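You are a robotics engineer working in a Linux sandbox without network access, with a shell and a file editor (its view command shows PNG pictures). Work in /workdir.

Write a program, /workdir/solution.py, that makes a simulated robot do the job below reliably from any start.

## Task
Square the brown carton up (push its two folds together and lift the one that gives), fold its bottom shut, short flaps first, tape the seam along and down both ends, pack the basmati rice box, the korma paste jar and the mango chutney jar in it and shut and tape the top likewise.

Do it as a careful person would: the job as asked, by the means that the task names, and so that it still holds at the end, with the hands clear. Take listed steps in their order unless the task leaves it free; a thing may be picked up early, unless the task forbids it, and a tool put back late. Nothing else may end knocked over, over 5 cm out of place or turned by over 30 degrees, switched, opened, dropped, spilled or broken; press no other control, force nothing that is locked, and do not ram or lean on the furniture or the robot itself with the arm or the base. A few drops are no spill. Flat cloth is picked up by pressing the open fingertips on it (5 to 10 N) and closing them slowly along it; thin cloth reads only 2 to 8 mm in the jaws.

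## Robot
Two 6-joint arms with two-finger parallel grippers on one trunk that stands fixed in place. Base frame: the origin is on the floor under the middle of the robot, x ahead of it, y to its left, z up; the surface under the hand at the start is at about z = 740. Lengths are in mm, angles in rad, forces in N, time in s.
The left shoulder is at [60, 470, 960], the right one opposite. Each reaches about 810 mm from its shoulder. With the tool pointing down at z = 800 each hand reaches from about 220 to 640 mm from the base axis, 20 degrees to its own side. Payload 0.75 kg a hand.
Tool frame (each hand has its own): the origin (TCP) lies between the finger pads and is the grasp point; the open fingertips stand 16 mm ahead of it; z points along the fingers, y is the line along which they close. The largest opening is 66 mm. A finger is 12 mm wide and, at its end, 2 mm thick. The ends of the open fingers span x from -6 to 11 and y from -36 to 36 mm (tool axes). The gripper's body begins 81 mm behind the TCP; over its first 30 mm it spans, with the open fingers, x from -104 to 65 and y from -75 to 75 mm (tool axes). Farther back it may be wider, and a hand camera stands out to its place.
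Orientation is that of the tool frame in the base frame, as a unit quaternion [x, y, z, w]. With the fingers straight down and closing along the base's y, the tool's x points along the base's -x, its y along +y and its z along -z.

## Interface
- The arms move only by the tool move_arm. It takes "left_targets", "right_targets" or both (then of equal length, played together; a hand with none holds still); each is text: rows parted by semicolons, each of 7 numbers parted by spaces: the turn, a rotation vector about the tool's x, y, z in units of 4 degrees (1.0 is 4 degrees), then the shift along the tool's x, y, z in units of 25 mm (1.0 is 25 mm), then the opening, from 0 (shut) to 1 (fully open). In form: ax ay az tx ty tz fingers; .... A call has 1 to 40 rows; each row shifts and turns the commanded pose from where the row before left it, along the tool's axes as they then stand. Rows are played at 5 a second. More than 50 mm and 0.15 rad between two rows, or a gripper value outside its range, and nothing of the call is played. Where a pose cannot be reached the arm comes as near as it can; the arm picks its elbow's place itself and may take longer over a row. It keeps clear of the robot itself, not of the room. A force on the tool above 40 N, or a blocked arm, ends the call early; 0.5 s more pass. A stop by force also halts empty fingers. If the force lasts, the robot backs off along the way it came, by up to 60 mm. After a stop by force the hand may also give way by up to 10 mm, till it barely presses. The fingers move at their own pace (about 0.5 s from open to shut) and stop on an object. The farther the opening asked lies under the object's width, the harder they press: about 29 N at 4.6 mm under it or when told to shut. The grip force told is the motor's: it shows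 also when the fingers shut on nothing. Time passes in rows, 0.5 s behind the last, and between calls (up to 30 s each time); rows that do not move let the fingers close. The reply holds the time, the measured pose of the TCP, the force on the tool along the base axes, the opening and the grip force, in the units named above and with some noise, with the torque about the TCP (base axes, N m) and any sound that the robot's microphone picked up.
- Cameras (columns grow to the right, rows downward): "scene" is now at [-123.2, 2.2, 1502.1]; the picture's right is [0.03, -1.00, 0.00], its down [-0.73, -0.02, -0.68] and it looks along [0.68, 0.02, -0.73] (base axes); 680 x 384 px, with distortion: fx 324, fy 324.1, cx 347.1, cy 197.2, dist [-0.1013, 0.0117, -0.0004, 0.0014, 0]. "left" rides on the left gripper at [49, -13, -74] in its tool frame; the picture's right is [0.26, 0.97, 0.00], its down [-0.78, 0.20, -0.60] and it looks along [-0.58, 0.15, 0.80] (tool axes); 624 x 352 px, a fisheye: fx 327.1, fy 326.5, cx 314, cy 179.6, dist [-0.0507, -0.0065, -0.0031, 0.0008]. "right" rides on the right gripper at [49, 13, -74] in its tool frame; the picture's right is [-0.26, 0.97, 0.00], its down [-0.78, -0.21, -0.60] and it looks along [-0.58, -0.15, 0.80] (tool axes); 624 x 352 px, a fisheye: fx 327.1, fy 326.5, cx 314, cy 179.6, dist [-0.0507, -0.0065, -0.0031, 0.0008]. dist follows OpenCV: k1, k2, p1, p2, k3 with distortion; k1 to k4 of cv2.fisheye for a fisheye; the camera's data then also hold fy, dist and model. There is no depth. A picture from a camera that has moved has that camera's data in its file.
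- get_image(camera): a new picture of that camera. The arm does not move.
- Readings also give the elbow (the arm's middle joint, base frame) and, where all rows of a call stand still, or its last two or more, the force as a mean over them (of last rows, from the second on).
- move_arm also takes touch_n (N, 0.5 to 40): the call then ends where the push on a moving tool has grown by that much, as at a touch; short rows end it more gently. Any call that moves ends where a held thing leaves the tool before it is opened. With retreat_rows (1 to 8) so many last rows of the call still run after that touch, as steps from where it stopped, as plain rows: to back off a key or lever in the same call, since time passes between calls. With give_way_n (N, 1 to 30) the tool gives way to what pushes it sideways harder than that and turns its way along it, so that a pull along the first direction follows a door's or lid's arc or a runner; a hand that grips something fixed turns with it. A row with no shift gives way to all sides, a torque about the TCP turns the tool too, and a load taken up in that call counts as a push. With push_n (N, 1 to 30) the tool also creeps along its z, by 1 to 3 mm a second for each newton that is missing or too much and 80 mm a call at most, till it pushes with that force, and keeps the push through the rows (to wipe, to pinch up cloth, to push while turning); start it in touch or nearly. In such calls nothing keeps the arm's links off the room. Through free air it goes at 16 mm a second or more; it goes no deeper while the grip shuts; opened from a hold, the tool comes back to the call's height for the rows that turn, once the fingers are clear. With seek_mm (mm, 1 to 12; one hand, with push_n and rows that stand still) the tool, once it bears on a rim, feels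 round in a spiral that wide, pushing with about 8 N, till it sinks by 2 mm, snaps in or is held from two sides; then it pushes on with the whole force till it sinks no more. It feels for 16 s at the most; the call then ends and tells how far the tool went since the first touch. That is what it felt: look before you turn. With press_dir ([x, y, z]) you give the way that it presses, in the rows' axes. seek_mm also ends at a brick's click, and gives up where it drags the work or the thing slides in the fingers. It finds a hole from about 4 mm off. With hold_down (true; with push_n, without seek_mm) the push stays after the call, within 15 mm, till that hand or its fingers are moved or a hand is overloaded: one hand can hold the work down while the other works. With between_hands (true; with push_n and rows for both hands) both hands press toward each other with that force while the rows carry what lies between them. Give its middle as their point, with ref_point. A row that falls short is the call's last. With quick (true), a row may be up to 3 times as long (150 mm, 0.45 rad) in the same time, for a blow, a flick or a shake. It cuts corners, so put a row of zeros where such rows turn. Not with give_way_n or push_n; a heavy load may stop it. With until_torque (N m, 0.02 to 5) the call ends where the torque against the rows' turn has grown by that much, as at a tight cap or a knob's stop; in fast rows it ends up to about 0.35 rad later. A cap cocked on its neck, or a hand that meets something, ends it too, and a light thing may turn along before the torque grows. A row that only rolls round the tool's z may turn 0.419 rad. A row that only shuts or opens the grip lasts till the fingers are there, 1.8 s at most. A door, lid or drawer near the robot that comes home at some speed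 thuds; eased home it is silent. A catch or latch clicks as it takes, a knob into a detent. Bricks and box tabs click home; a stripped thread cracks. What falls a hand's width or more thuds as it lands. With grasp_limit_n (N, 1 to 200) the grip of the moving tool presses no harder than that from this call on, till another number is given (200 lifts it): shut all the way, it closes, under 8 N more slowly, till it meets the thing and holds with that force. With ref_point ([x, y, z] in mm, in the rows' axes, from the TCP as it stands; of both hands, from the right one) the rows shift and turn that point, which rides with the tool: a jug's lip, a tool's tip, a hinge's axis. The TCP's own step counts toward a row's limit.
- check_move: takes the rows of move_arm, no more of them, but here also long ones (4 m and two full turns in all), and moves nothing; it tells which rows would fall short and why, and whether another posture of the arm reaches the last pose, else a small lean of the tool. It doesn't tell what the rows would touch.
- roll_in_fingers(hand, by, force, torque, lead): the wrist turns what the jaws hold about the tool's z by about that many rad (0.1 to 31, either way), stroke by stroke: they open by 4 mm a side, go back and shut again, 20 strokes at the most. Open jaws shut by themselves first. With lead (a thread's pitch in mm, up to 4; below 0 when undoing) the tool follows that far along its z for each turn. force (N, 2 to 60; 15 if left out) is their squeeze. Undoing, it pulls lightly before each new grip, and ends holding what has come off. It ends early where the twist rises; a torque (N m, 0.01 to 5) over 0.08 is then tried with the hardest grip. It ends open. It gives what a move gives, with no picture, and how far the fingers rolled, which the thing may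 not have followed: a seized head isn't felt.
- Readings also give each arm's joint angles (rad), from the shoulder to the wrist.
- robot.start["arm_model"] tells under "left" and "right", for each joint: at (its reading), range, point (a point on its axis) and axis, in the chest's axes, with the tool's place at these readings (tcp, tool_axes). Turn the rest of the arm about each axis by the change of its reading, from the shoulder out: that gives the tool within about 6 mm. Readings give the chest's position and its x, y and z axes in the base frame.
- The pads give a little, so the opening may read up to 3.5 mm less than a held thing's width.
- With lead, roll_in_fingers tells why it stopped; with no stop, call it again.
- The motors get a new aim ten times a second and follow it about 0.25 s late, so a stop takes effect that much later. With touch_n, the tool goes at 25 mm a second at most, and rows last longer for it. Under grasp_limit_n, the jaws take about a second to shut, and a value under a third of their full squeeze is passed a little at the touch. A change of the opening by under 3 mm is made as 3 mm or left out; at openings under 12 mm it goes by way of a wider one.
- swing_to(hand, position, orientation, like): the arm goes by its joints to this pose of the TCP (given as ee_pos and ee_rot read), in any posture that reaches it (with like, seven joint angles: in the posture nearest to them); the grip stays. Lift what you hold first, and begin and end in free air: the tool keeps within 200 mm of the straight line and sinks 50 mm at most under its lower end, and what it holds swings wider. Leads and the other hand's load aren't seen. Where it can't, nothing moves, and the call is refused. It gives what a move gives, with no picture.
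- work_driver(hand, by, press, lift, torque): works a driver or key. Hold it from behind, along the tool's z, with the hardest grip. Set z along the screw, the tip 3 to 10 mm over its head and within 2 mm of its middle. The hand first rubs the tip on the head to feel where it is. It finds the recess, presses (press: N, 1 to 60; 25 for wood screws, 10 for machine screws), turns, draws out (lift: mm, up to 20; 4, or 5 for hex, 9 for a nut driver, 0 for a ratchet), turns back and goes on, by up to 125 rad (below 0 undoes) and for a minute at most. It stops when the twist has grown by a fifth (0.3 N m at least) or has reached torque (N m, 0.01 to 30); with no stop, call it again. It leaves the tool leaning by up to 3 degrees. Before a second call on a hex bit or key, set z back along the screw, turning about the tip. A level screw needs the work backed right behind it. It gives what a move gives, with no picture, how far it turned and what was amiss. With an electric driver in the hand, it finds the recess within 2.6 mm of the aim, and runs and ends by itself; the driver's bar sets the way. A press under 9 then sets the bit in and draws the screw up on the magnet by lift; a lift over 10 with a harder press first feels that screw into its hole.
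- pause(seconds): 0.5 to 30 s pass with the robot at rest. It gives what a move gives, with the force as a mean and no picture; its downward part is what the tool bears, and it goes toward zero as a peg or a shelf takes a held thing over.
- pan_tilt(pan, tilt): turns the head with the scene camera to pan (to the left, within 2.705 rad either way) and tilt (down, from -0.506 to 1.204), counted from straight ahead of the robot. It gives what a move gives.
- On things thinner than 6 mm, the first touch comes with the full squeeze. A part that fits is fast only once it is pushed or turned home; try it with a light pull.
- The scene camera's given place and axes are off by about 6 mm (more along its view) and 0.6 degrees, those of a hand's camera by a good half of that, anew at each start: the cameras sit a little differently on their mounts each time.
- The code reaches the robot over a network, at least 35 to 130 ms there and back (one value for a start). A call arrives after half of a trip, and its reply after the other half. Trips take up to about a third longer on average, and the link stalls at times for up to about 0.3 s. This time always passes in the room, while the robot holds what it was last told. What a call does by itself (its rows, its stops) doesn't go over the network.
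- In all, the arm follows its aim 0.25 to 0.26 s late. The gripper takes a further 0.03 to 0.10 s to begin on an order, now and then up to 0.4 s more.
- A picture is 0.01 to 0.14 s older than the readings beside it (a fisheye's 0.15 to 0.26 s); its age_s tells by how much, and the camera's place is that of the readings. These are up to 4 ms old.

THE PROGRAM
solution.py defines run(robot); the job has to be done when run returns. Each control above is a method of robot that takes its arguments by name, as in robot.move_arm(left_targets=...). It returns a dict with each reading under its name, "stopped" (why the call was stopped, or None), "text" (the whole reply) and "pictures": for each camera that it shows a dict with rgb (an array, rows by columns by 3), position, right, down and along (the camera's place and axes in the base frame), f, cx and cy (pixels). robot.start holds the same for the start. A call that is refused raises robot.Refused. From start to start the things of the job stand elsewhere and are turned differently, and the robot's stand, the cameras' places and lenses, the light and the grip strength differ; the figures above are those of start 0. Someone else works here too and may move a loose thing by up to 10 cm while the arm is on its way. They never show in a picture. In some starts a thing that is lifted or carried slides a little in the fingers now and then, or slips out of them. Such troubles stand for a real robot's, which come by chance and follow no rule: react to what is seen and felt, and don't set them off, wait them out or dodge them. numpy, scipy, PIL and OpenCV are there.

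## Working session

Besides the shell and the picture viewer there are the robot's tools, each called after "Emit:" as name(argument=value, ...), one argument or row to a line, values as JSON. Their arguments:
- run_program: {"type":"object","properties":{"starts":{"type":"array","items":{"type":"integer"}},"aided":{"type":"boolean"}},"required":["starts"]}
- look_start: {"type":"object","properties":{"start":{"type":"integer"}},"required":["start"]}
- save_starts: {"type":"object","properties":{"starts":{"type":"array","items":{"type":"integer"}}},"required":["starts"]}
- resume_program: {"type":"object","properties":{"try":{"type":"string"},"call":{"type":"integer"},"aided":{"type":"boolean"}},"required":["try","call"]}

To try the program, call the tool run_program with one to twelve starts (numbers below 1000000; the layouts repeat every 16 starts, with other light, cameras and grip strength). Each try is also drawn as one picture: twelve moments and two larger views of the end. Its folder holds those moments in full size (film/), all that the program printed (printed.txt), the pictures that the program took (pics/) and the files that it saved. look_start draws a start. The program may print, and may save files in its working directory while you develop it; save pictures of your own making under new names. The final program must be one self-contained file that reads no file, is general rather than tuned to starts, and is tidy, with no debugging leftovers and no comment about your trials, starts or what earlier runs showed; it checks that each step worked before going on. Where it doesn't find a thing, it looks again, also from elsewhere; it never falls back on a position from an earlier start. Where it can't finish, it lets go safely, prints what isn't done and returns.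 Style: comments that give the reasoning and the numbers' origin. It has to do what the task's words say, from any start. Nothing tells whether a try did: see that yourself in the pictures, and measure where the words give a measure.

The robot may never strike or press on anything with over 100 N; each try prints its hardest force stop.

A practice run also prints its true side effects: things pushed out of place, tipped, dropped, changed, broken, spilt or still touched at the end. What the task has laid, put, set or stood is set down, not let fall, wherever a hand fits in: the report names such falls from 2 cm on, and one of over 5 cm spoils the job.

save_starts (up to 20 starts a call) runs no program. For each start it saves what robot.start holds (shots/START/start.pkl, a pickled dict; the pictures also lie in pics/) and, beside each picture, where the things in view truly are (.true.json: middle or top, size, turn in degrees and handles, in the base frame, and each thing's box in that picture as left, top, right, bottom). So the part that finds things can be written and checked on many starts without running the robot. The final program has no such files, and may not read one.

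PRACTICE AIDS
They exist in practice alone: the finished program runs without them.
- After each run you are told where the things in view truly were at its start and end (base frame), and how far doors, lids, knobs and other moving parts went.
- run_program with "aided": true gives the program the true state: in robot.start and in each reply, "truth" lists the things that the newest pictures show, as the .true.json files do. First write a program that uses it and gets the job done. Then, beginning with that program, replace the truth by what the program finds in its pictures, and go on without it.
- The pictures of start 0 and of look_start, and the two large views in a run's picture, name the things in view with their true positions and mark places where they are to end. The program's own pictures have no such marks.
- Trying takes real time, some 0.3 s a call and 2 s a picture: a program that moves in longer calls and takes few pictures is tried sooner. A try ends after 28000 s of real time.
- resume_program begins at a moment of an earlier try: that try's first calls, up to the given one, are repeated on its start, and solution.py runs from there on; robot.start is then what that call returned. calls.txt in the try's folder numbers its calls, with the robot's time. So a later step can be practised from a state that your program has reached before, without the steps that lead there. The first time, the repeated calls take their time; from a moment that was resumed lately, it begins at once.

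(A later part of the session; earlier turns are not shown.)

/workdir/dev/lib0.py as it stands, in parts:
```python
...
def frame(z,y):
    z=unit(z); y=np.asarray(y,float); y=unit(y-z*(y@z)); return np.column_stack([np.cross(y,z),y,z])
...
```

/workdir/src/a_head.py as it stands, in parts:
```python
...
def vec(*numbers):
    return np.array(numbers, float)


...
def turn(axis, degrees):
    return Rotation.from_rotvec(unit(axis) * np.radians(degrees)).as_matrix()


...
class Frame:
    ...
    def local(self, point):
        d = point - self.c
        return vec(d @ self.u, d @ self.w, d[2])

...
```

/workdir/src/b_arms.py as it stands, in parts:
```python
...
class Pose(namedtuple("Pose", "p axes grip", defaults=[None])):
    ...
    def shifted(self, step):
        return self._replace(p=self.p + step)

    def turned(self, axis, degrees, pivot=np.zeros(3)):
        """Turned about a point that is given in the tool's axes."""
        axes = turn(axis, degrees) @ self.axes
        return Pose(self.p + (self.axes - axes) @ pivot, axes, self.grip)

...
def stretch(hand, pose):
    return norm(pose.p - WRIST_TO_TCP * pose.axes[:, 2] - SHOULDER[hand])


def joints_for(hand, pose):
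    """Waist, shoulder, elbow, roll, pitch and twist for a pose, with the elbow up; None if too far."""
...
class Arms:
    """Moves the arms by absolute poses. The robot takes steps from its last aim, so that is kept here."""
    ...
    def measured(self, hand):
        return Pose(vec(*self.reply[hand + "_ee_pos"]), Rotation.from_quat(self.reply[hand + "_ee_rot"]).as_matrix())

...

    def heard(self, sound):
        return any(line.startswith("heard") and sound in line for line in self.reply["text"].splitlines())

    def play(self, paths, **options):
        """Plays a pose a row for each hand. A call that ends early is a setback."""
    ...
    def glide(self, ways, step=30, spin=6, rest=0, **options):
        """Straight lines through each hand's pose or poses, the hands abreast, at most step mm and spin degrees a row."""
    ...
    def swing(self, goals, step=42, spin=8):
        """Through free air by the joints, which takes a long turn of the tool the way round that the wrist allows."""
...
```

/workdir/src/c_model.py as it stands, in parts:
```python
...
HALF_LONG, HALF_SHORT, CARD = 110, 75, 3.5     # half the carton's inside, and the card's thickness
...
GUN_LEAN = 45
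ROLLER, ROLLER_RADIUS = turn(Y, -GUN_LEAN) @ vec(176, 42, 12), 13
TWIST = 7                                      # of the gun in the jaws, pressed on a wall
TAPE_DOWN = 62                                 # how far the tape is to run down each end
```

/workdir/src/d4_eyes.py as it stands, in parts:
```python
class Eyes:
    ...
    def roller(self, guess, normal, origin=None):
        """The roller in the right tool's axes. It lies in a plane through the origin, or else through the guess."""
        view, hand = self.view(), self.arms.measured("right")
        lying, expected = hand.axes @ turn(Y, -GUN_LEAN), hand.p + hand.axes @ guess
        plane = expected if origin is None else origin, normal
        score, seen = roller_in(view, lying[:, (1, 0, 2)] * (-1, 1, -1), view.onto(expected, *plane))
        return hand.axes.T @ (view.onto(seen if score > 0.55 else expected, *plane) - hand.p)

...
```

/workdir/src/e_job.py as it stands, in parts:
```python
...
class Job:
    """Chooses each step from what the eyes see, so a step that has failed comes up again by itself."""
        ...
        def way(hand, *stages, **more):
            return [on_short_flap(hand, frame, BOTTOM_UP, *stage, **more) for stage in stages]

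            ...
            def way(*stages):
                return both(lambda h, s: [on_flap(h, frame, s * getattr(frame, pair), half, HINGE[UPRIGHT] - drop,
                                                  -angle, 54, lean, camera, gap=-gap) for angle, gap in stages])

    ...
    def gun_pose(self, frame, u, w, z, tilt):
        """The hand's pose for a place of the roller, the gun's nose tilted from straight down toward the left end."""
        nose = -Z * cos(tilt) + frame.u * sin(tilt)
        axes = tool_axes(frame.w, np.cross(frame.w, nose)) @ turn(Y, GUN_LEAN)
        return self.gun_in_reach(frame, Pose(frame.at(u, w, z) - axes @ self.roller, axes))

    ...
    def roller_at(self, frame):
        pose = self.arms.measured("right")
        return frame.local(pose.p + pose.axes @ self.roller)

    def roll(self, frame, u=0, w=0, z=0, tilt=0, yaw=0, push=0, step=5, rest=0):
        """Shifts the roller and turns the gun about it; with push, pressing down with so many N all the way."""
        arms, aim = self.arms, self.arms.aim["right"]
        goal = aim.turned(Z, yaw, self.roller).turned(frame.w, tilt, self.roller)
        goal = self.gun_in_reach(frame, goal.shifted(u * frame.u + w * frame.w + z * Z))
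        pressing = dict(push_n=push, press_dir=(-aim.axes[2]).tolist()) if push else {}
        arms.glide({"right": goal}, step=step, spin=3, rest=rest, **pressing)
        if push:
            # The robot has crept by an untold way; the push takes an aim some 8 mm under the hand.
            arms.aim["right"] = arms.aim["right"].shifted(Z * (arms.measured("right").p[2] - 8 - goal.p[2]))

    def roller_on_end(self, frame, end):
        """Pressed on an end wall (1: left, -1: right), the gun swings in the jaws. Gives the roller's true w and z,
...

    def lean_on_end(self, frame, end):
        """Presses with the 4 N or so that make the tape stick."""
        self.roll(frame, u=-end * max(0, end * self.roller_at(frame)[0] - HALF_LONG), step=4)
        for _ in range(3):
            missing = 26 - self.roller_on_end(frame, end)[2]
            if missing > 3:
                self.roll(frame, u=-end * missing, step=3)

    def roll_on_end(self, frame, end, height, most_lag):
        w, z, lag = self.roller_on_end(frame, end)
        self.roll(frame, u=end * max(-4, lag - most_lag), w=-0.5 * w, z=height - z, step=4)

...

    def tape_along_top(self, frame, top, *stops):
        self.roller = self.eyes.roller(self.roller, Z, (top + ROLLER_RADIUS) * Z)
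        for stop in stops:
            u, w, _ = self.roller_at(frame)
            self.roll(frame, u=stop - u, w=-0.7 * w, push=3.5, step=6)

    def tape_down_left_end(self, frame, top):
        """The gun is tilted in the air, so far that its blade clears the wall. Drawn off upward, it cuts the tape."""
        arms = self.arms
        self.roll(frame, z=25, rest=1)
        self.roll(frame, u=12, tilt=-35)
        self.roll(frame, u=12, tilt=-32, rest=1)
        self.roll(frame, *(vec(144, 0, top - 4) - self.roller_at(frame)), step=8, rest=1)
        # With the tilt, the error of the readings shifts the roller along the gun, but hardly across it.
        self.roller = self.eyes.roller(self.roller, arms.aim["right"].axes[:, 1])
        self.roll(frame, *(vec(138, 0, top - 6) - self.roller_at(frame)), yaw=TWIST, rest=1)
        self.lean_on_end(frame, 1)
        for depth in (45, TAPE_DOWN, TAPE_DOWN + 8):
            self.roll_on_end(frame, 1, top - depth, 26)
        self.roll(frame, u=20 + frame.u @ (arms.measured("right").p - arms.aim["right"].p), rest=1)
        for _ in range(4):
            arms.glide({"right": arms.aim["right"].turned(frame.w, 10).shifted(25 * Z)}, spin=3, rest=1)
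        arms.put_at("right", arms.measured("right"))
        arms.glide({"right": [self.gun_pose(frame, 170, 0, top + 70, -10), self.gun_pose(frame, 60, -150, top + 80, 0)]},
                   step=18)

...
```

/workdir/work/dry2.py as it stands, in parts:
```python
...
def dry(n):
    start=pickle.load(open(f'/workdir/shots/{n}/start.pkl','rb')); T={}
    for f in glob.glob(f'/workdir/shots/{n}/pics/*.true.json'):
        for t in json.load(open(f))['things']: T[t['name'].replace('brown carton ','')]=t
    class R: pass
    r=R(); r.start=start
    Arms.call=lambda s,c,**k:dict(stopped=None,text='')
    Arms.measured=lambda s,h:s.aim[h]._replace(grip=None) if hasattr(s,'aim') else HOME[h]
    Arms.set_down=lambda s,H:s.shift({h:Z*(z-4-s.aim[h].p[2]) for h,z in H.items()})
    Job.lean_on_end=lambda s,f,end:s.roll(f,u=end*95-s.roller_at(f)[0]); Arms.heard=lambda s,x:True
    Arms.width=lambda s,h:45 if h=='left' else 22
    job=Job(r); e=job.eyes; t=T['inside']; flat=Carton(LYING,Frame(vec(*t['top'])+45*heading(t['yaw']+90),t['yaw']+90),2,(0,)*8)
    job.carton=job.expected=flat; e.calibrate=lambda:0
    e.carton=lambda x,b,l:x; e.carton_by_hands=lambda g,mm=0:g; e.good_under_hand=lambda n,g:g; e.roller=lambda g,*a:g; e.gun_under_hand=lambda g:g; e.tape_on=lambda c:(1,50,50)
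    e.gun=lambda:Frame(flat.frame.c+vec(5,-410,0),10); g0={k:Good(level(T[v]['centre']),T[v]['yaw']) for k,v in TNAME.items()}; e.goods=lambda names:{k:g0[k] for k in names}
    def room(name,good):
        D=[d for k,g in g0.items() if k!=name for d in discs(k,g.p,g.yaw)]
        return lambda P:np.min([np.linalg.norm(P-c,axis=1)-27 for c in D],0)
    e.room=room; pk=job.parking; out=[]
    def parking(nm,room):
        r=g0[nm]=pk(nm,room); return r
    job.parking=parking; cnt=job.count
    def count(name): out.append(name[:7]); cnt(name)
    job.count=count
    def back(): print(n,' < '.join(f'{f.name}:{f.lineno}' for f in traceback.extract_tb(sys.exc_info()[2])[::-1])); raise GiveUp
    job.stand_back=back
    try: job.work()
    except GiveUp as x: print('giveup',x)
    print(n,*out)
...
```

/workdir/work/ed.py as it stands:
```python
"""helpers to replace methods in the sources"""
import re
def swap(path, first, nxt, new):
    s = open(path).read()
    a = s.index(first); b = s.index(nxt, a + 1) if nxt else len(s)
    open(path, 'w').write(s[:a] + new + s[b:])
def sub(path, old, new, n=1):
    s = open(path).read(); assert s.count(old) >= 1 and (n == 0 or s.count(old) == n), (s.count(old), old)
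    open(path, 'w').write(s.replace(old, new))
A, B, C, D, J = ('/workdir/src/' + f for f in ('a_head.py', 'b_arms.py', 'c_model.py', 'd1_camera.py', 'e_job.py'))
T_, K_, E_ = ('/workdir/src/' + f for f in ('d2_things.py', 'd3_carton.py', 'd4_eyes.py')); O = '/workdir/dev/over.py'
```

View /workdir/work/a.png

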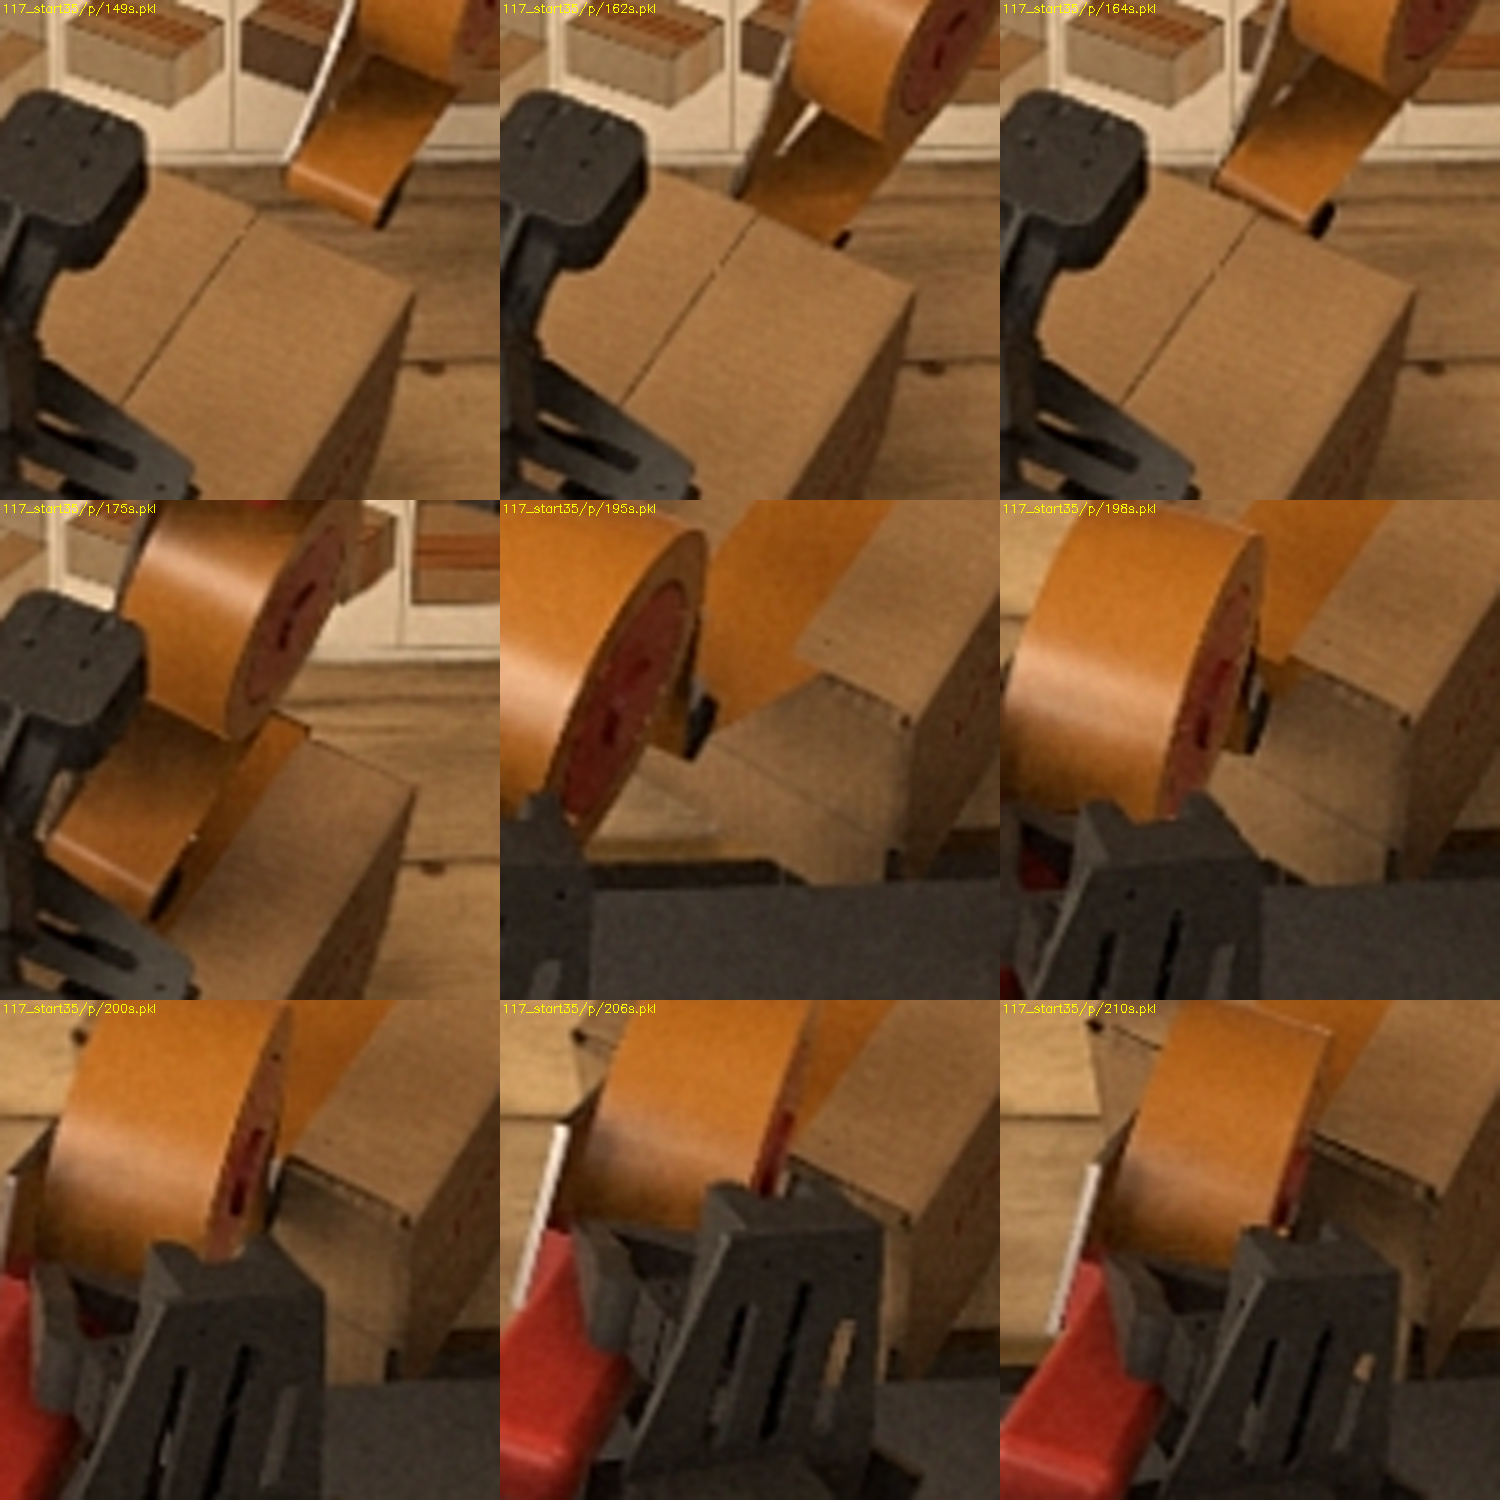

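View /workdir/work/b.png

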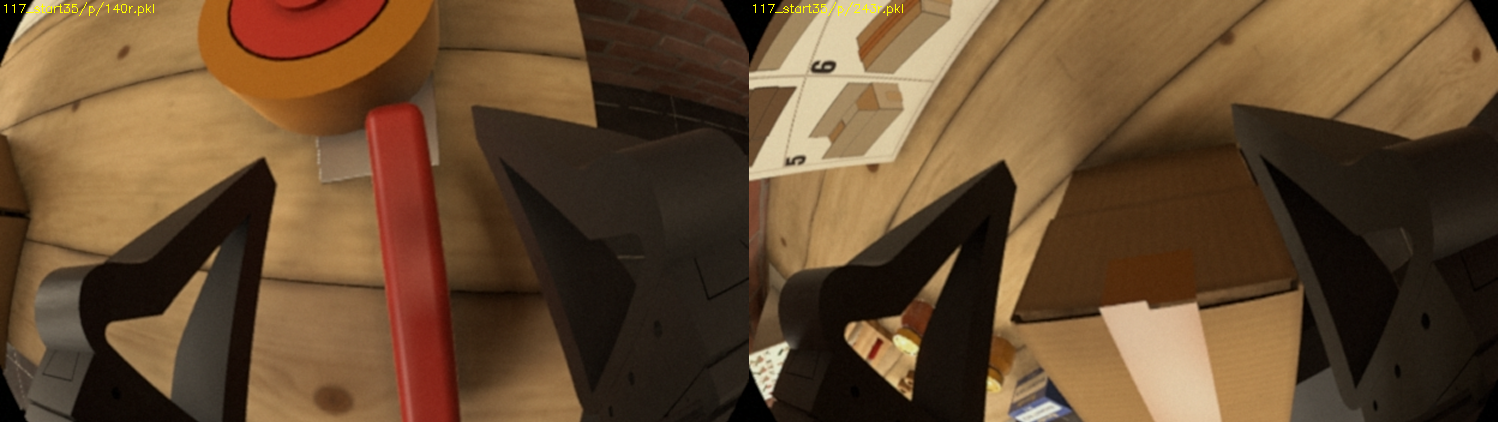

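```bash
cd /workdir && f(){ sed -n "/\[$2\] roller/,+$3p" runs/$1/log.txt | sed 's/\[ \+/[/g; s/  \+/ /g; s/ guess \[[^]]*\]//' | cut -c1-120; echo; }; f 111_start33 254 6; f 111_start33 542 5; grep tape_on runs/111_start33/log.txt; f 111_start39 195 6;  f 111_start39 338 6; f 111_start33 364 9; f 111_start33 564 9; sed -n 1,400p runs/117_start35/calls.txt | grep -n "^ *16[0-4]" | cut -c1-200
```

```text
 [254] roller 0.1s: [169.6 36.4 16.6] at [-149.7 -2.6 867.2] true [-147.2 -2.5 868.3]
 [255] r [512 -172 1009] e[16 -20 -26] F[19 2 -4] w23.0 | (340,-48) 59 t0 btf=2 lw=90
 [256] r [515 -166 1035] e[16 -18 -30] F[3 -2 -10] w23.1 | (340,-48) 59 t0 btf=2 lw=90
 [257] r [517 -165 1062] e[17 -18 -34] F[8 -2 -10] w23.1 | (340,-48) 59 t0 btf=2 lw=90
 [258] r [518 -164 1075] e[18 -17 -33] F[6 -1 -8] w23.1 | (340,-48) 59 t0 btf=2 lw=90
 [259] r [472 -126 1103] e[6 1 -28] F[12 6 -2] w22.0 | (340,-48) 59 t0 btf=2 lw=89
 [260] r [470 -126 1096] e[4 1 -24] F[12 6 5] w21.9 | (340,-48) 59 t0 btf=2 lw=89

 [542] roller 0.1s: [175.8 46.3 13.3] at [-146.2 -0.9 793.9] true [-155.2 0.7 794.3]
 [543] r [517 -177 926] e[9 -19 -27] F[18 2 -7] w22.4 | (336,-52) 59 t0 lw=90
 [544] r [517 -171 950] e[7 -17 -33] F[5 -2 -12] w22.7 | (336,-52) 59 t0 lw=90
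 [545] r [520 -168 980] e[9 -16 -33] F[6 -1 -11] w22.7 | (336,-52) 59 t0 lw=90
 >>[546] heard: snap, rip
 [546] r [516 -161 1007] e[4 -10 -29] F[4 0 -8] w22.7 | (336,-52) 59 t0 lw=90

   [394] tape_on 0.1s: (np.float64(1.0), 64, 68)
   [595] tape_on 0.1s: (np.float64(1.0), 68, 16)
   [682] tape_on 0.1s: (np.float64(1.0), 68, 68)
 [195] roller 0.1s: [203.4 1.5 33.5] at [-160.2 -2.4 859.6] true [-140.4 -12.1 884.4]
 [196] r [544 -178 1051] e[5 -1 -30] F[20 6 -1] w21.8 | (338,-50) 62 t0 fbf=87 ftf=4 lw=89
 [197] r [509 -174 1057] e[25 -26 -25] F[22 1 -2] w23.0 | (338,-50) 62 t0 fbf=87 ftf=4 lw=89
 [198] r [508 -171 1082] e[23 -25 -30] F[8 -2 -10] w23.0 | (338,-51) 62 t0 fbf=87 ftf=4 lw=89
 [199] r [488 -144 1121] e[2 1 -21] F[-8 -3 -9] w21.8 | (337,-51) 62 t0 fbf=87 ftf=4 lw=88
 [200] r [447 -118 1132] e[6 3 -26] F[14 8 1] w21.8 | (337,-51) 62 t0 fbf=87 ftf=4 lw=88
 [201] r [446 -119 1119] e[5 2 -29] F[13 7 4] w21.8 | (337,-51) 62 t0 fbf=88 ftf=4 lw=88

 [338] roller 0.1s: [185. 37.9 2.7] at [-148.9 -2.3 855.1] true [-150.4 -1.6 851.9]
 [339] r [567 -197 1016] e[1 -1 -31] F[0 0 -10] w21.8 | (332,-71) 59 t0 btf=-4 fbf=87 ftf=6 lw=88
 [340] r [528 -185 1021] e[16 -19 -26] F[20 1 -4] w21.9 | (332,-71) 59 t0 btf=-4 fbf=87 ftf=6 lw=88
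 [341] r [527 -182 1043] e[14 -18 -34] F[9 -1 -11] w21.9 | (332,-71) 59 t0 btf=-4 fbf=87 ftf=6 lw=88
 [342] r [529 -178 1080] e[15 -16 -27] F[1 -2 -9] w21.9 | (332,-71) 59 t0 btf=-4 fbf=87 ftf=6 lw=88
 [343] r [528 -177 1086] e[15 -15 -27] F[7 -2 -6] w21.9 | (332,-71) 59 t0 btf=-4 fbf=87 ftf=6 lw=88
 [344] r [485 -145 1112] e[9 -4 -25] F[15 5 0] w21.9 | (332,-71) 59 t0 btf=-4 fbf=87 ftf=6 lw=88

 [364] roller 0.2s: [184.6 55.8 19. ] at [158.7 20.1 904.5] true [152.6 10.7 908.8]
 [365] r [93 60 1045] e[-3 3 -7] F[-6 16 -5] w22.0 | (336,-61) 59 t0 ftf=4 lw=89
 [366] r [104 48 1046] e[-2 -3 -6] F[-7 16 -5] w22.6 | (336,-61) 59 t0 ftf=4 lw=89
 [367] r [107 44 1034] e[-4 0 2] F[-8 15 -4] w23.1 | (336,-60) 59 t0 ftf=4 lw=89
 [368] r [108 41 1020] e[-6 1 1] F[-8 16 -5] w23.3 | (336,-60) 59 t0 ftf=4 lw=89
 [369] r [112 38 1009] e[-3 1 4] F[-8 13 -4] w23.9 | (336,-60) 59 t0 ftf=4 lw=89
 [370] r [117 36 1000] e[-2 2 6] F[-8 9 1] w24.0 | (340,-59) 61 t0 ftf=2 lw=89
 [371] r [113 43 999] e[15 -4 -1] F[4 -11 -4] w24.1 | (340,-59) 61 t0 ftf=2 lw=89
 [372] r [110 44 1008] e[12 -3 -17] F[0 4 -10] w24.1 | (340,-59) 61 t0 ftf=2 lw=89
 >>[373] heard: snap

 [564] roller 0.2s: [174.8 67.3 15.5] at [141.6 4.6 834.6] true [140.4 -3.1 841.1]
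 [565] r [122 61 976] e[5 -11 -10] F[-8 17 -6] w23.0 | (336,-52) 59 t0 lw=90
 [566] r [122 58 966] e[-6 2 5] F[-7 13 -5] w23.0 | (336,-52) 59 t0 lw=90
 [567] r [124 56 958] e[-6 2 6] F[-6 9 -3] w23.1 | (336,-52) 59 t0 lw=90
 [568] r [128 54 950] e[-3 1 7] F[-5 4 2] w23.8 | (336,-52) 59 t0 lw=90
 >>[569] heard: snap, rip
 [569] r [131 51 935] e[-3 2 1] F[-6 3 1] w24.5 | (336,-52) 59 t0 lw=90
 [570] r [128 59 929] e[16 -3 -6] F[2 -11 -2] w24.5 | (336,-52) 59 t0 lw=90
 [571] r [129 62 942] e[17 -1 -18] F[-2 14 -9] w24.5 | (336,-52) 59 t0 lw=90
 [572] r [138 60 968] e[25 -3 -18] F[0 14 -8] w23.5 | (336,-52) 59 t0 lw=90

160:160 297.2 s get_image
161:161 299.8 s move_arm
162:162 299.9 s get_image
163:163 302.3 s move_arm
164:164 302.3 s get_image
```

```bash
cd /workdir && python3 - <<'E'
exec(open('/workdir/work/ed.py').read())
swap(J,'    def lean_on_end(','    def tape_along_top(','''    def roll_on_end(self, frame, end, heights):
        """Rolls along an end wall, pressing with some 4.5 N: the tape needs 3 N, and from 7 N on the gun twists badly."""
        self.roll(frame, u=-end * (end * self.roller_at(frame)[0] - HALF_LONG + 12), step=4)
        for _ in range(3):
            missing = 30 - self.roller_on_end(frame, end)[2]
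            if missing > 3:
                self.roll(frame, u=-end * (missing + 2), step=3)
        for height in heights:
            w, z, lag = self.roller_on_end(frame, end)
            if end * (z - height) > 3:
                self.roll(frame, u=end * max(-4, lag - 30), w=-0.3 * w, z=height - z, step=4)

    def tape_up_right_end(self, frame, top):
        """The gun lays tape only while its nose is less than 70 degrees from square to the card.

        As it swings in the jaws, it also twists and would bear on its side plate, so it is turned the other way.
        """
        arms = self.arms
        arms.swing({"right": self.gun_pose(frame, -175, -60, top + 20, 25)}, step=25, spin=6)
        arms.glide({"right": self.gun_pose(frame, -175, 0, top - 5, 25)}, step=12, rest=1)
        self.roller = self.eyes.roller(self.roller, frame.u)
        self.roll(frame, *(vec(-145, 0, top - TAPE_DOWN + 16) - self.roller_at(frame)), tilt=13, yaw=-TWIST, step=8, rest=1)
        self.roll_on_end(frame, -1, (top - 30, top - 16))
        # Eased off first, or the arm would spring so far over the edge that the tape tears.
        for u, tilt, yaw in ((-102, -14, 0), (-95, -14, TWIST)):
            aim = arms.aim["right"]
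            self.roll(frame, u=u - frame.local(aim.p + aim.axes @ self.roller)[0], tilt=tilt, yaw=yaw,
                      z=top + (22 if yaw else 4) - self.roller_at(frame)[2])
        self.roll(frame, z=-8, push=4, step=3, rest=6)

''')
sub(J,'''        self.roll(frame, u=12, tilt=-35)
        self.roll(frame, u=12, tilt=-32, rest=1)
''','''        self.roll(frame, u=12, tilt=-39)
        self.roll(frame, u=12, tilt=-39, rest=1)
''')
sub(J,'''        self.roll(frame, *(vec(138, 0, top - 6) - self.roller_at(frame)), yaw=TWIST, rest=1)
        self.lean_on_end(frame, 1)
        for depth in (45, TAPE_DOWN, TAPE_DOWN + 8):
            self.roll_on_end(frame, 1, top - depth, 26)
''','''        self.roll(frame, *(vec(138, 0, top - 4) - self.roller_at(frame)), rest=1)
        self.roll_on_end(frame, 1, (top - 40, top - TAPE_DOWN, top - TAPE_DOWN))
''')
sub(J,'''        self.roll(frame, u=20 + frame.u @ (arms.measured("right").p - arms.aim["right"].p), rest=1)
        for _ in range(4):
            arms.glide({"right": arms.aim["right"].turned(frame.w, 10).shifted(25 * Z)}, spin=3, rest=1)
''','''        self.roll(frame, u=15 + frame.u @ (arms.measured("right").p - arms.aim["right"].p), z=10, rest=1)
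        arms.glide({"right": [arms.aim["right"].turned(frame.w, 12 * k).shifted(36 * k * Z) for k in range(1, 5)]}, spin=3, rest=1)
''')
sub(J,"goal = aim.turned(Z, yaw, self.roller).turned(frame.w, tilt, self.roller)","goal = aim.turned(aim.axes @ ROLLER_AXLE, tilt, self.roller).turned(Z, yaw, self.roller)")
sub(C,'''TAPE_DOWN = 62                                 # how far the tape is to run down each end''','''TAPE_DOWN = 52                                 # the roller's way down each end; the tape reaches some 15 mm farther''')
sub(C,'''ROLLER, ROLLER_RADIUS = turn(Y, -GUN_LEAN) @ vec(176, 42, 12), 13''','''ROLLER, ROLLER_AXLE, ROLLER_RADIUS = turn(Y, -GUN_LEAN) @ vec(176, 42, 12), turn(Y, -GUN_LEAN) @ Z, 13''')
sub('work/dry2.py',"    Job.lean_on_end=lambda s,f,end:s.roll(f,u=end*95-s.roller_at(f)[0]); Arms.heard=lambda s,x:True\n","""    Job.roller_on_end=lambda s,f,end:(*s.roller_at(f)[1:],30)
    if os.environ.get('V') and not hasattr(Job,'r0'):
        Job.r0=Job.roll; Job.roll=lambda s,f,*a,**k:(s.r0(f,*a,**k),print(s.roller_at(f).round(),s.arms.aim['right'].p.round(),round(stretch('right',s.arms.aim['right'])),joints_for('right',s.arms.aim['right']).round()))
""")
sub(B,'''    def heard(self, sound):
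        return any(line.startswith("heard") and sound in line for line in self.reply["text"].splitlines())

''','')
E
V=1 python3 work/dry2.py 0; ./bld from=111_start35@119,111_start33@506 last=22 stop=tip_over loud=tape:2 patience=0
```

```text
[-145.    0.  883.] [ 567. -227.  996.] 514 [  9.  30.  75.  59.  68. -47.]
[-98.   0. 883.] [ 527. -202.  996.] 481 [ 13.  24.  86.  61.  62. -49.]
[-98.   0. 889.] [ 527. -202. 1002.] 483 [ 13.  23.  86.  61.  63. -48.]
[-98.   0. 903.] [ 527. -202. 1016.] 488 [ 13.  23.  84.  60.  64. -46.]
[-102.   -0.  923.] [ 506. -185. 1067.] 487 [ 19.  14.  84.  47.  58. -39.]
[-95.  -0. 941.] [ 477. -151. 1107.] 499 [ 27.   9.  81.  34.  57. -37.]
[-95.  -0. 925.] [ 477. -151. 1091.] 490 [ 27.  10.  84.  35.  55. -39.]
[-45.   0. 917.] [ 435. -124. 1083.] 466 [ 34.   5.  91.  33.  49. -34.]
[ 15.   0. 909.] [ 384.  -92. 1075.] 444 [ 42.   1.  97.  28.  42. -26.]
[ 60.   0. 901.] [ 346.  -68. 1067.] 432 [ 49.  -0. 100.  22.  37. -17.]
[104.   0. 893.] [ 308.  -45. 1059.] 424 [ 56.  -0. 102.  15.  34.  -7.]
[104.   0. 918.] [ 308.  -45. 1084.] 439 [56. -1. 99. 13. 38. -5.]
[116.   0. 918.] [ 196.   25. 1092.] 485 [ 90.  10.  85. -49.  61.  35.]
[128.   0. 918.] [ 102.   84. 1023.] 536 [106.  39.  67. -75.  87.  31.]
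[144.   0. 915.] [  88.   92. 1020.] 547 [107.  42.  62. -75.  88.  30.]
[138.  -0. 915.] [  94.   89. 1020.] 543 [107.  41.  64. -75.  88.  30.]
[ 98.   0. 915.] [ 127.   68. 1020.] 514 [104.  34.  75. -76.  84.  35.]
[ 98.   0. 879.] [127.  68. 984.] 508 [104.  37.  78. -77.  82.  40.]
[ 98.   0. 867.] [127.  68. 972.] 506 [104.  38.  78. -77.  82.  41.]
[113.   0. 877.] [115.  76. 982.] 518 [105.  39.  74. -76.  84.  38.]
[-145.    0.  811.] [ 567. -227.  924.] 498 [  9.  36.  81.  64.  63. -57.]
[-98.   0. 811.] [ 527. -202.  924.] 464 [ 13.  30.  91.  67.  58. -60.]
[-98.   0. 817.] [ 527. -202.  930.] 465 [ 13.  29.  91.  67.  58. -59.]
[-98.   0. 831.] [ 527. -202.  944.] 468 [ 13.  28.  90.  66.  59. -57.]
[-102.   -0.  851.] [ 506. -185.  995.] 456 [ 19.  17.  94.  54.  50. -51.]
[-95.  -0. 869.] [ 477. -151. 1035.] 461 [ 27.  11.  92.  40.  46. -47.]
[-95.  -0. 853.] [ 477. -151. 1019.] 454 [ 27.  12.  94.  42.  44. -50.]
[-45.   0. 845.] [ 435. -124. 1011.] 429 [ 34.   8. 101.  41.  38. -46.]
[ 15.  -0. 837.] [ 384.  -92. 1003.] 407 [ 42.   5. 107.  37.  31. -38.]
[ 60.  -0. 829.] [346. -68. 995.] 395 [ 49.   4. 110.  32.  25. -29.]
[104.   0. 821.] [308. -45. 987.] 388 [ 56.   4. 112.  24.  21. -16.]
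[104.   0. 846.] [ 308.  -45. 1012.] 400 [ 56.   2. 109.  20.  25. -12.]
[116.   0. 846.] [ 196.   25. 1020.] 451 [ 90.  13.  95. -56.  53.  47.]
[128.   0. 846.] [102.  84. 951.] 525 [106.  44.  71. -76.  84.  41.]
[144.  -0. 843.] [ 88.  92. 948.] 537 [107.  47.  66. -75.  86.  39.]
[138.  -0. 843.] [ 94.  89. 948.] 533 [107.  46.  68. -75.  85.  40.]
[ 98.   0. 843.] [127.  68. 948.] 503 [104.  41.  79. -77.  81.  44.]
[ 98.   0. 807.] [127.  68. 912.] 502 [104.  44.  80. -78.  80.  49.]
[ 98.   0. 795.] [127.  68. 900.] 502 [104.  46.  80. -78.  80.  50.]
[113.   0. 805.] [115.  76. 910.] 513 [105.  46.  76. -77.  82.  47.]
0 make_ro make_ro make_ro fetch make_ro fetch open_up stand_u fold_sh fold_lo tape tip_ove set_upr splay pack pack pack fold_to tape
```

```bash
cd /workdir && ls && wc -l src/*.py && ls runs | tail -5
```

```text
__pycache__
bak
bld
dev
last
lg
mk
pics
rr
runs
shots
sl
solution.py
src
st
start0
tl
vis
work
  105 src/a_head.py
  268 src/b_arms.py
   40 src/c_model.py
  115 src/d1_camera.py
  216 src/d2_things.py
  133 src/d3_carton.py
  102 src/d4_eyes.py
  826 src/e_job.py
 1805 total
113_start35
114_start35
115_start35
116_start35
117_start35
```

Emit:
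resume_program(
  try="111_start35",
  call=119,
  aided=true,
)

```text
start 35: the program ran to its end; ended at 407 s after 117 calls; force stops 0; side effects: none; picture: runs/118_start35/film.png
truly, at the start (base frame, mm): brown carton middle [445.0, -55.0, 742.0], turned -90.0 degrees; basmati rice box middle [561.0, 149.0, 773.0], turned 129.0 degrees; brown carton inside top [400.0, -55.0, 818.0], turned -90.0 degrees; korma paste jar middle [395.0, 218.0, 773.0], turned 142.0 degrees; mango chutney jar middle [500.0, 273.0, 773.0], turned -144.0 degrees; lid middle [395.0, 218.0, 802.0], turned 142.0 degrees; lid middle [500.0, 273.0, 802.0], turned -144.0 degrees; brown carton front bottom flap middle [356.0, -55.0, 742.0], turned to 0.0 degrees (shut 90.0, open 0.0); brown carton left bottom flap middle [360.0, -20.0, 748.0], turned to 0.0 degrees (shut 90.0, open 0.0); brown carton back bottom flap middle [356.0, -205.0, 751.0], turned to 0.0 degrees (shut 90.0, open 0.0); gold star middle [445.0, 395.0, 777.0], turned -90.0 degrees; brown carton left wall middle [445.0, -20.0, 748.0], turned to 2.0 degrees (shut 90.0, open 0.0); brown carton back wall middle [445.0, -205.0, 751.0], turned to 178.0 degrees (shut 90.0, open 0.0); wooden bead middle [380.0, 456.0, 752.0], turned 90.0 degrees; red candle middle [532.0, 423.0, 773.0], turned 90.0 degrees; brown carton left top flap middle [530.0, -20.0, 748.0], turned to 0.0 degrees (shut 90.0, open 0.0)
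truly, at the end (base frame, mm): brown carton middle [333.0, -130.0, 866.0], turned -24.0 degrees; basmati rice box middle [299.0, 243.0, 773.0], turned 92.0 degrees; brown carton inside top [364.0, -60.0, 911.0], turned -24.0 degrees; korma paste jar middle [389.0, 235.0, 773.0], turned 157.0 degrees; mango chutney jar middle [500.0, 273.0, 773.0], turned -144.0 degrees; wooden bead middle [380.0, 456.0, 752.0], turned 90.0 degrees; wooden bead middle [380.0, 518.0, 752.0], turned 90.0 degrees; gold star middle [445.0, 395.0, 777.0], turned -90.0 degrees; wooden bead middle [380.0, 580.0, 752.0], turned 90.0 degrees; wooden bead middle [442.0, 487.0, 752.0], turned 90.0 degrees; wooden bead middle [442.0, 549.0, 752.0], turned 90.0 degrees; red tape gun middle [472.0, -463.0, 769.0], turned 11.0 degrees; lid middle [389.0, 235.0, 802.0], turned 157.0 degrees; white candle middle [532.0, 468.0, 773.0], turned 90.0 degrees; white candle middle [532.0, 513.0, 773.0], turned 90.0 degrees; red candle middle [532.0, 423.0, 773.0], turned 90.0 degrees
truly, parts that move: brown carton front bottom flap turns from 90 (shut) to 0 (open) degrees: 0 at the start, 0 to 90.3 on the way, 90.2 at the end; brown carton left bottom flap turns from 90 (shut) to 0 (open) degrees: 0 at the start, 0 to 90 on the way, 90 at the end; brown carton back bottom flap turns from 90 (shut) to 0 (open) degrees: 0 at the start, 0 to 90.3 on the way, 90.3 at the end; brown carton left wall turns from 90 (shut) to 0 (open) degrees: 2 at the start, 2 to 90.7 on the way, 87.4 at the end; brown carton back wall turns from 90 (shut) to 0 (open) degrees: 178 at the start, 89.3 to 178 on the way, 92.6 at the end; brown carton left top flap turns from 90 (shut) to 0 (open) degrees: 0 at the start, -0.9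 to 0 on the way, -0.8 at the end; brown carton right bottom flap turns from 90 (shut) to 0 (open) degrees: 87.5 at the start, 87.5 to 90 on the way, 90 at the end; brown carton right wall turns from 90 (shut) to 0 (open) degrees: 90.7 at the start, 87.4 to 90.7 on the way, 87.4 at the end
```

```bash
cd /workdir && cat tl; tail -40 runs/118_start35/printed.txt | cut -c1-220; ./tl 118_start35
```

```text
#!/bin/bash
# tl run_start [first last]: the taping, line by line
grep -v score runs/${1:-$(ls runs | tail -1)}/log.txt | sed 's/\[ \+/[/g; s/  \+/ /g' | awk '/^ \[[0-9]*\] r .*est/{if(l)print l; l=$0; next} /^ est/{if(l){sub(/\| est.*/,"",l); print l "|" $0}; l=""; next} /roller|>>|!!|tape_on|under|^==/{if(l)print l; l=""; print}' | grep -v 'est \[-[3-5][0-9][0-9]' | sed 's/ r \[[^]]*\]//; s/ guess \[[^]]*\]//' | sed -n "${2:-1},${3:-200}p" | cut -c1-${W:-150}
== 7 tape @119 t=224 real 5
 [140] gun_under_hand 0.4s: [477.4 -479.2] 7 err [23.4 -8.2] -3
 [146] e[0 -4 -16] F[-13 -1 -8] w21.9 | est [-175 -67 5] true [-180 -78 -8]
 [148] e[-2 -2 -16] F[-15 -3 -6] w21.9 | est [-171 -8 -19] true [-177 -19 -33]
 [150] roller 0.0s: [182.8 38.7 1.7] at [-171.3 -18.5 893. ] true [-176.5 -18.7 886. ]
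 [151] e[-2 0 -13] F[1 0 1] w21.9 | est [-148 3 -36] true [-149 0 -44]
 [153] e[11 -19 -27] F[19 1 -4] w21.9 | est [-120 -4 -51] true [-123 -7 -61]
 [155] e[12 -20 -27] F[18 0 -5] w22.9 | est [-109 -5 -53] true [-122 -10 -73]
 [157] e[16 -25 -25] F[20 0 -5] w23.3 | est [-106 -6 -53] true [-122 -10 -76]
 [159] e[19 -29 -25] F[20 -2 -4] w23.3 | est [-106 -6 -54] true [-122 -11 -77]
 [161] e[16 -25 -32] F[8 -2 -11] w23.6 | est [-103 -5 -15] true [-121 -9 -38] RIP
 [163] e[19 -24 -33] F[10 -2 -12] w23.6 | est [-102 -2 8] true [-123 -6 -16] RIP
 [165] e[6 -5 -32] F[5 0 -9] w22.8 | est [-105 2 15] true [-120 2 4] RIP
 [167] e[5 0 -33] F[3 1 -9] w21.9 | est [-94 4 21] true [-99 6 21] RIP
 [169] e[6 -1 -29] F[12 6 5] w21.9 | est [-97 9 16] true [-101 8 15]
 [171] roller 0.0s: [183.7 29.6 4.4] at [-105.6 11.2 932. ] true [-100.6 8.5 934.1]
 [172] e[6 0 6] F[10 6 5] w21.8 | est [-45 4 11] true [-39 3 16] RIP RIP
 [174] e[6 -1 5] F[7 5 7] w22.0 | est [15 4 9] true [25 0 16] RIP RIP
 [183] roller 0.0s: [179.8 35.7 1.4] at [22.2 1.3 932. ] true [26. -0.2 934.4]
 [184] e[6 0 4] F[8 6 6] w22.2 | est [59 2 10] true [66 -2 15] RIP RIP
 [186] e[5 0 5] F[5 6 6] w22.3 | est [105 2 8] true [115 -4 16] RIP
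 [188] e[1 -1 -4] F[-4 -6 -9] w21.9 | est [103 -7 19] true [106 -3 23]
 [190] e[0 0 -2] F[1 -12 -8] w21.9 | est [118 -6 20] true [133 5 33]
 [192] e[1 -1 -3] F[5 -15 -4] w21.9 | est [128 -3 17] true [150 4 28]
 [194] e[1 0 -3] F[5 -17 -4] w21.9 | est [143 3 -3] true [166 10 6]
 [196] roller 0.0s: [158.9 35.6 14.4] at [162.5 16.2 923.6] true [166.4 10. 925.3]
 [197] e[-3 2 -17] F[-6 18 -7] w21.9 | est [140 0 -15] true [144 -4 -12]
 [199] e[-21 4 -12] F[-8 18 -6] w23.6 | est [118 -2 -15] true [135 -5 -30] RIP
 [201] e[-20 4 -13] F[-9 17 -8] w23.6 | est [105 -2 -16] true [123 -4 -33]
 [203] e[-20 4 -11] F[-9 16 -7] w23.6 | est [93 -3 -15] true [110 -4 -31]
 [205] e[-21 5 -11] F[-7 16 -8] w23.9 | est [81 -2 -14] true [101 -6 -33]
 [207] e[1 -3 0] F[2 -12 -4] w23.9 | est [91 0 9] true [109 -4 -7]
 >>[209] heard: snap
 [209] e[-3 6 -17] F[-1 6 -7] w22.0 | est [208 -1 69] true [212 -4 61]
 [213] e[1 3 -13] F[3 6 -2] w21.9 | est [62 -150 67] true [61 -155 46]
 [235] tape_on 0.1s: (np.float64(1.0), 42, 56)
== enough @ 236
```

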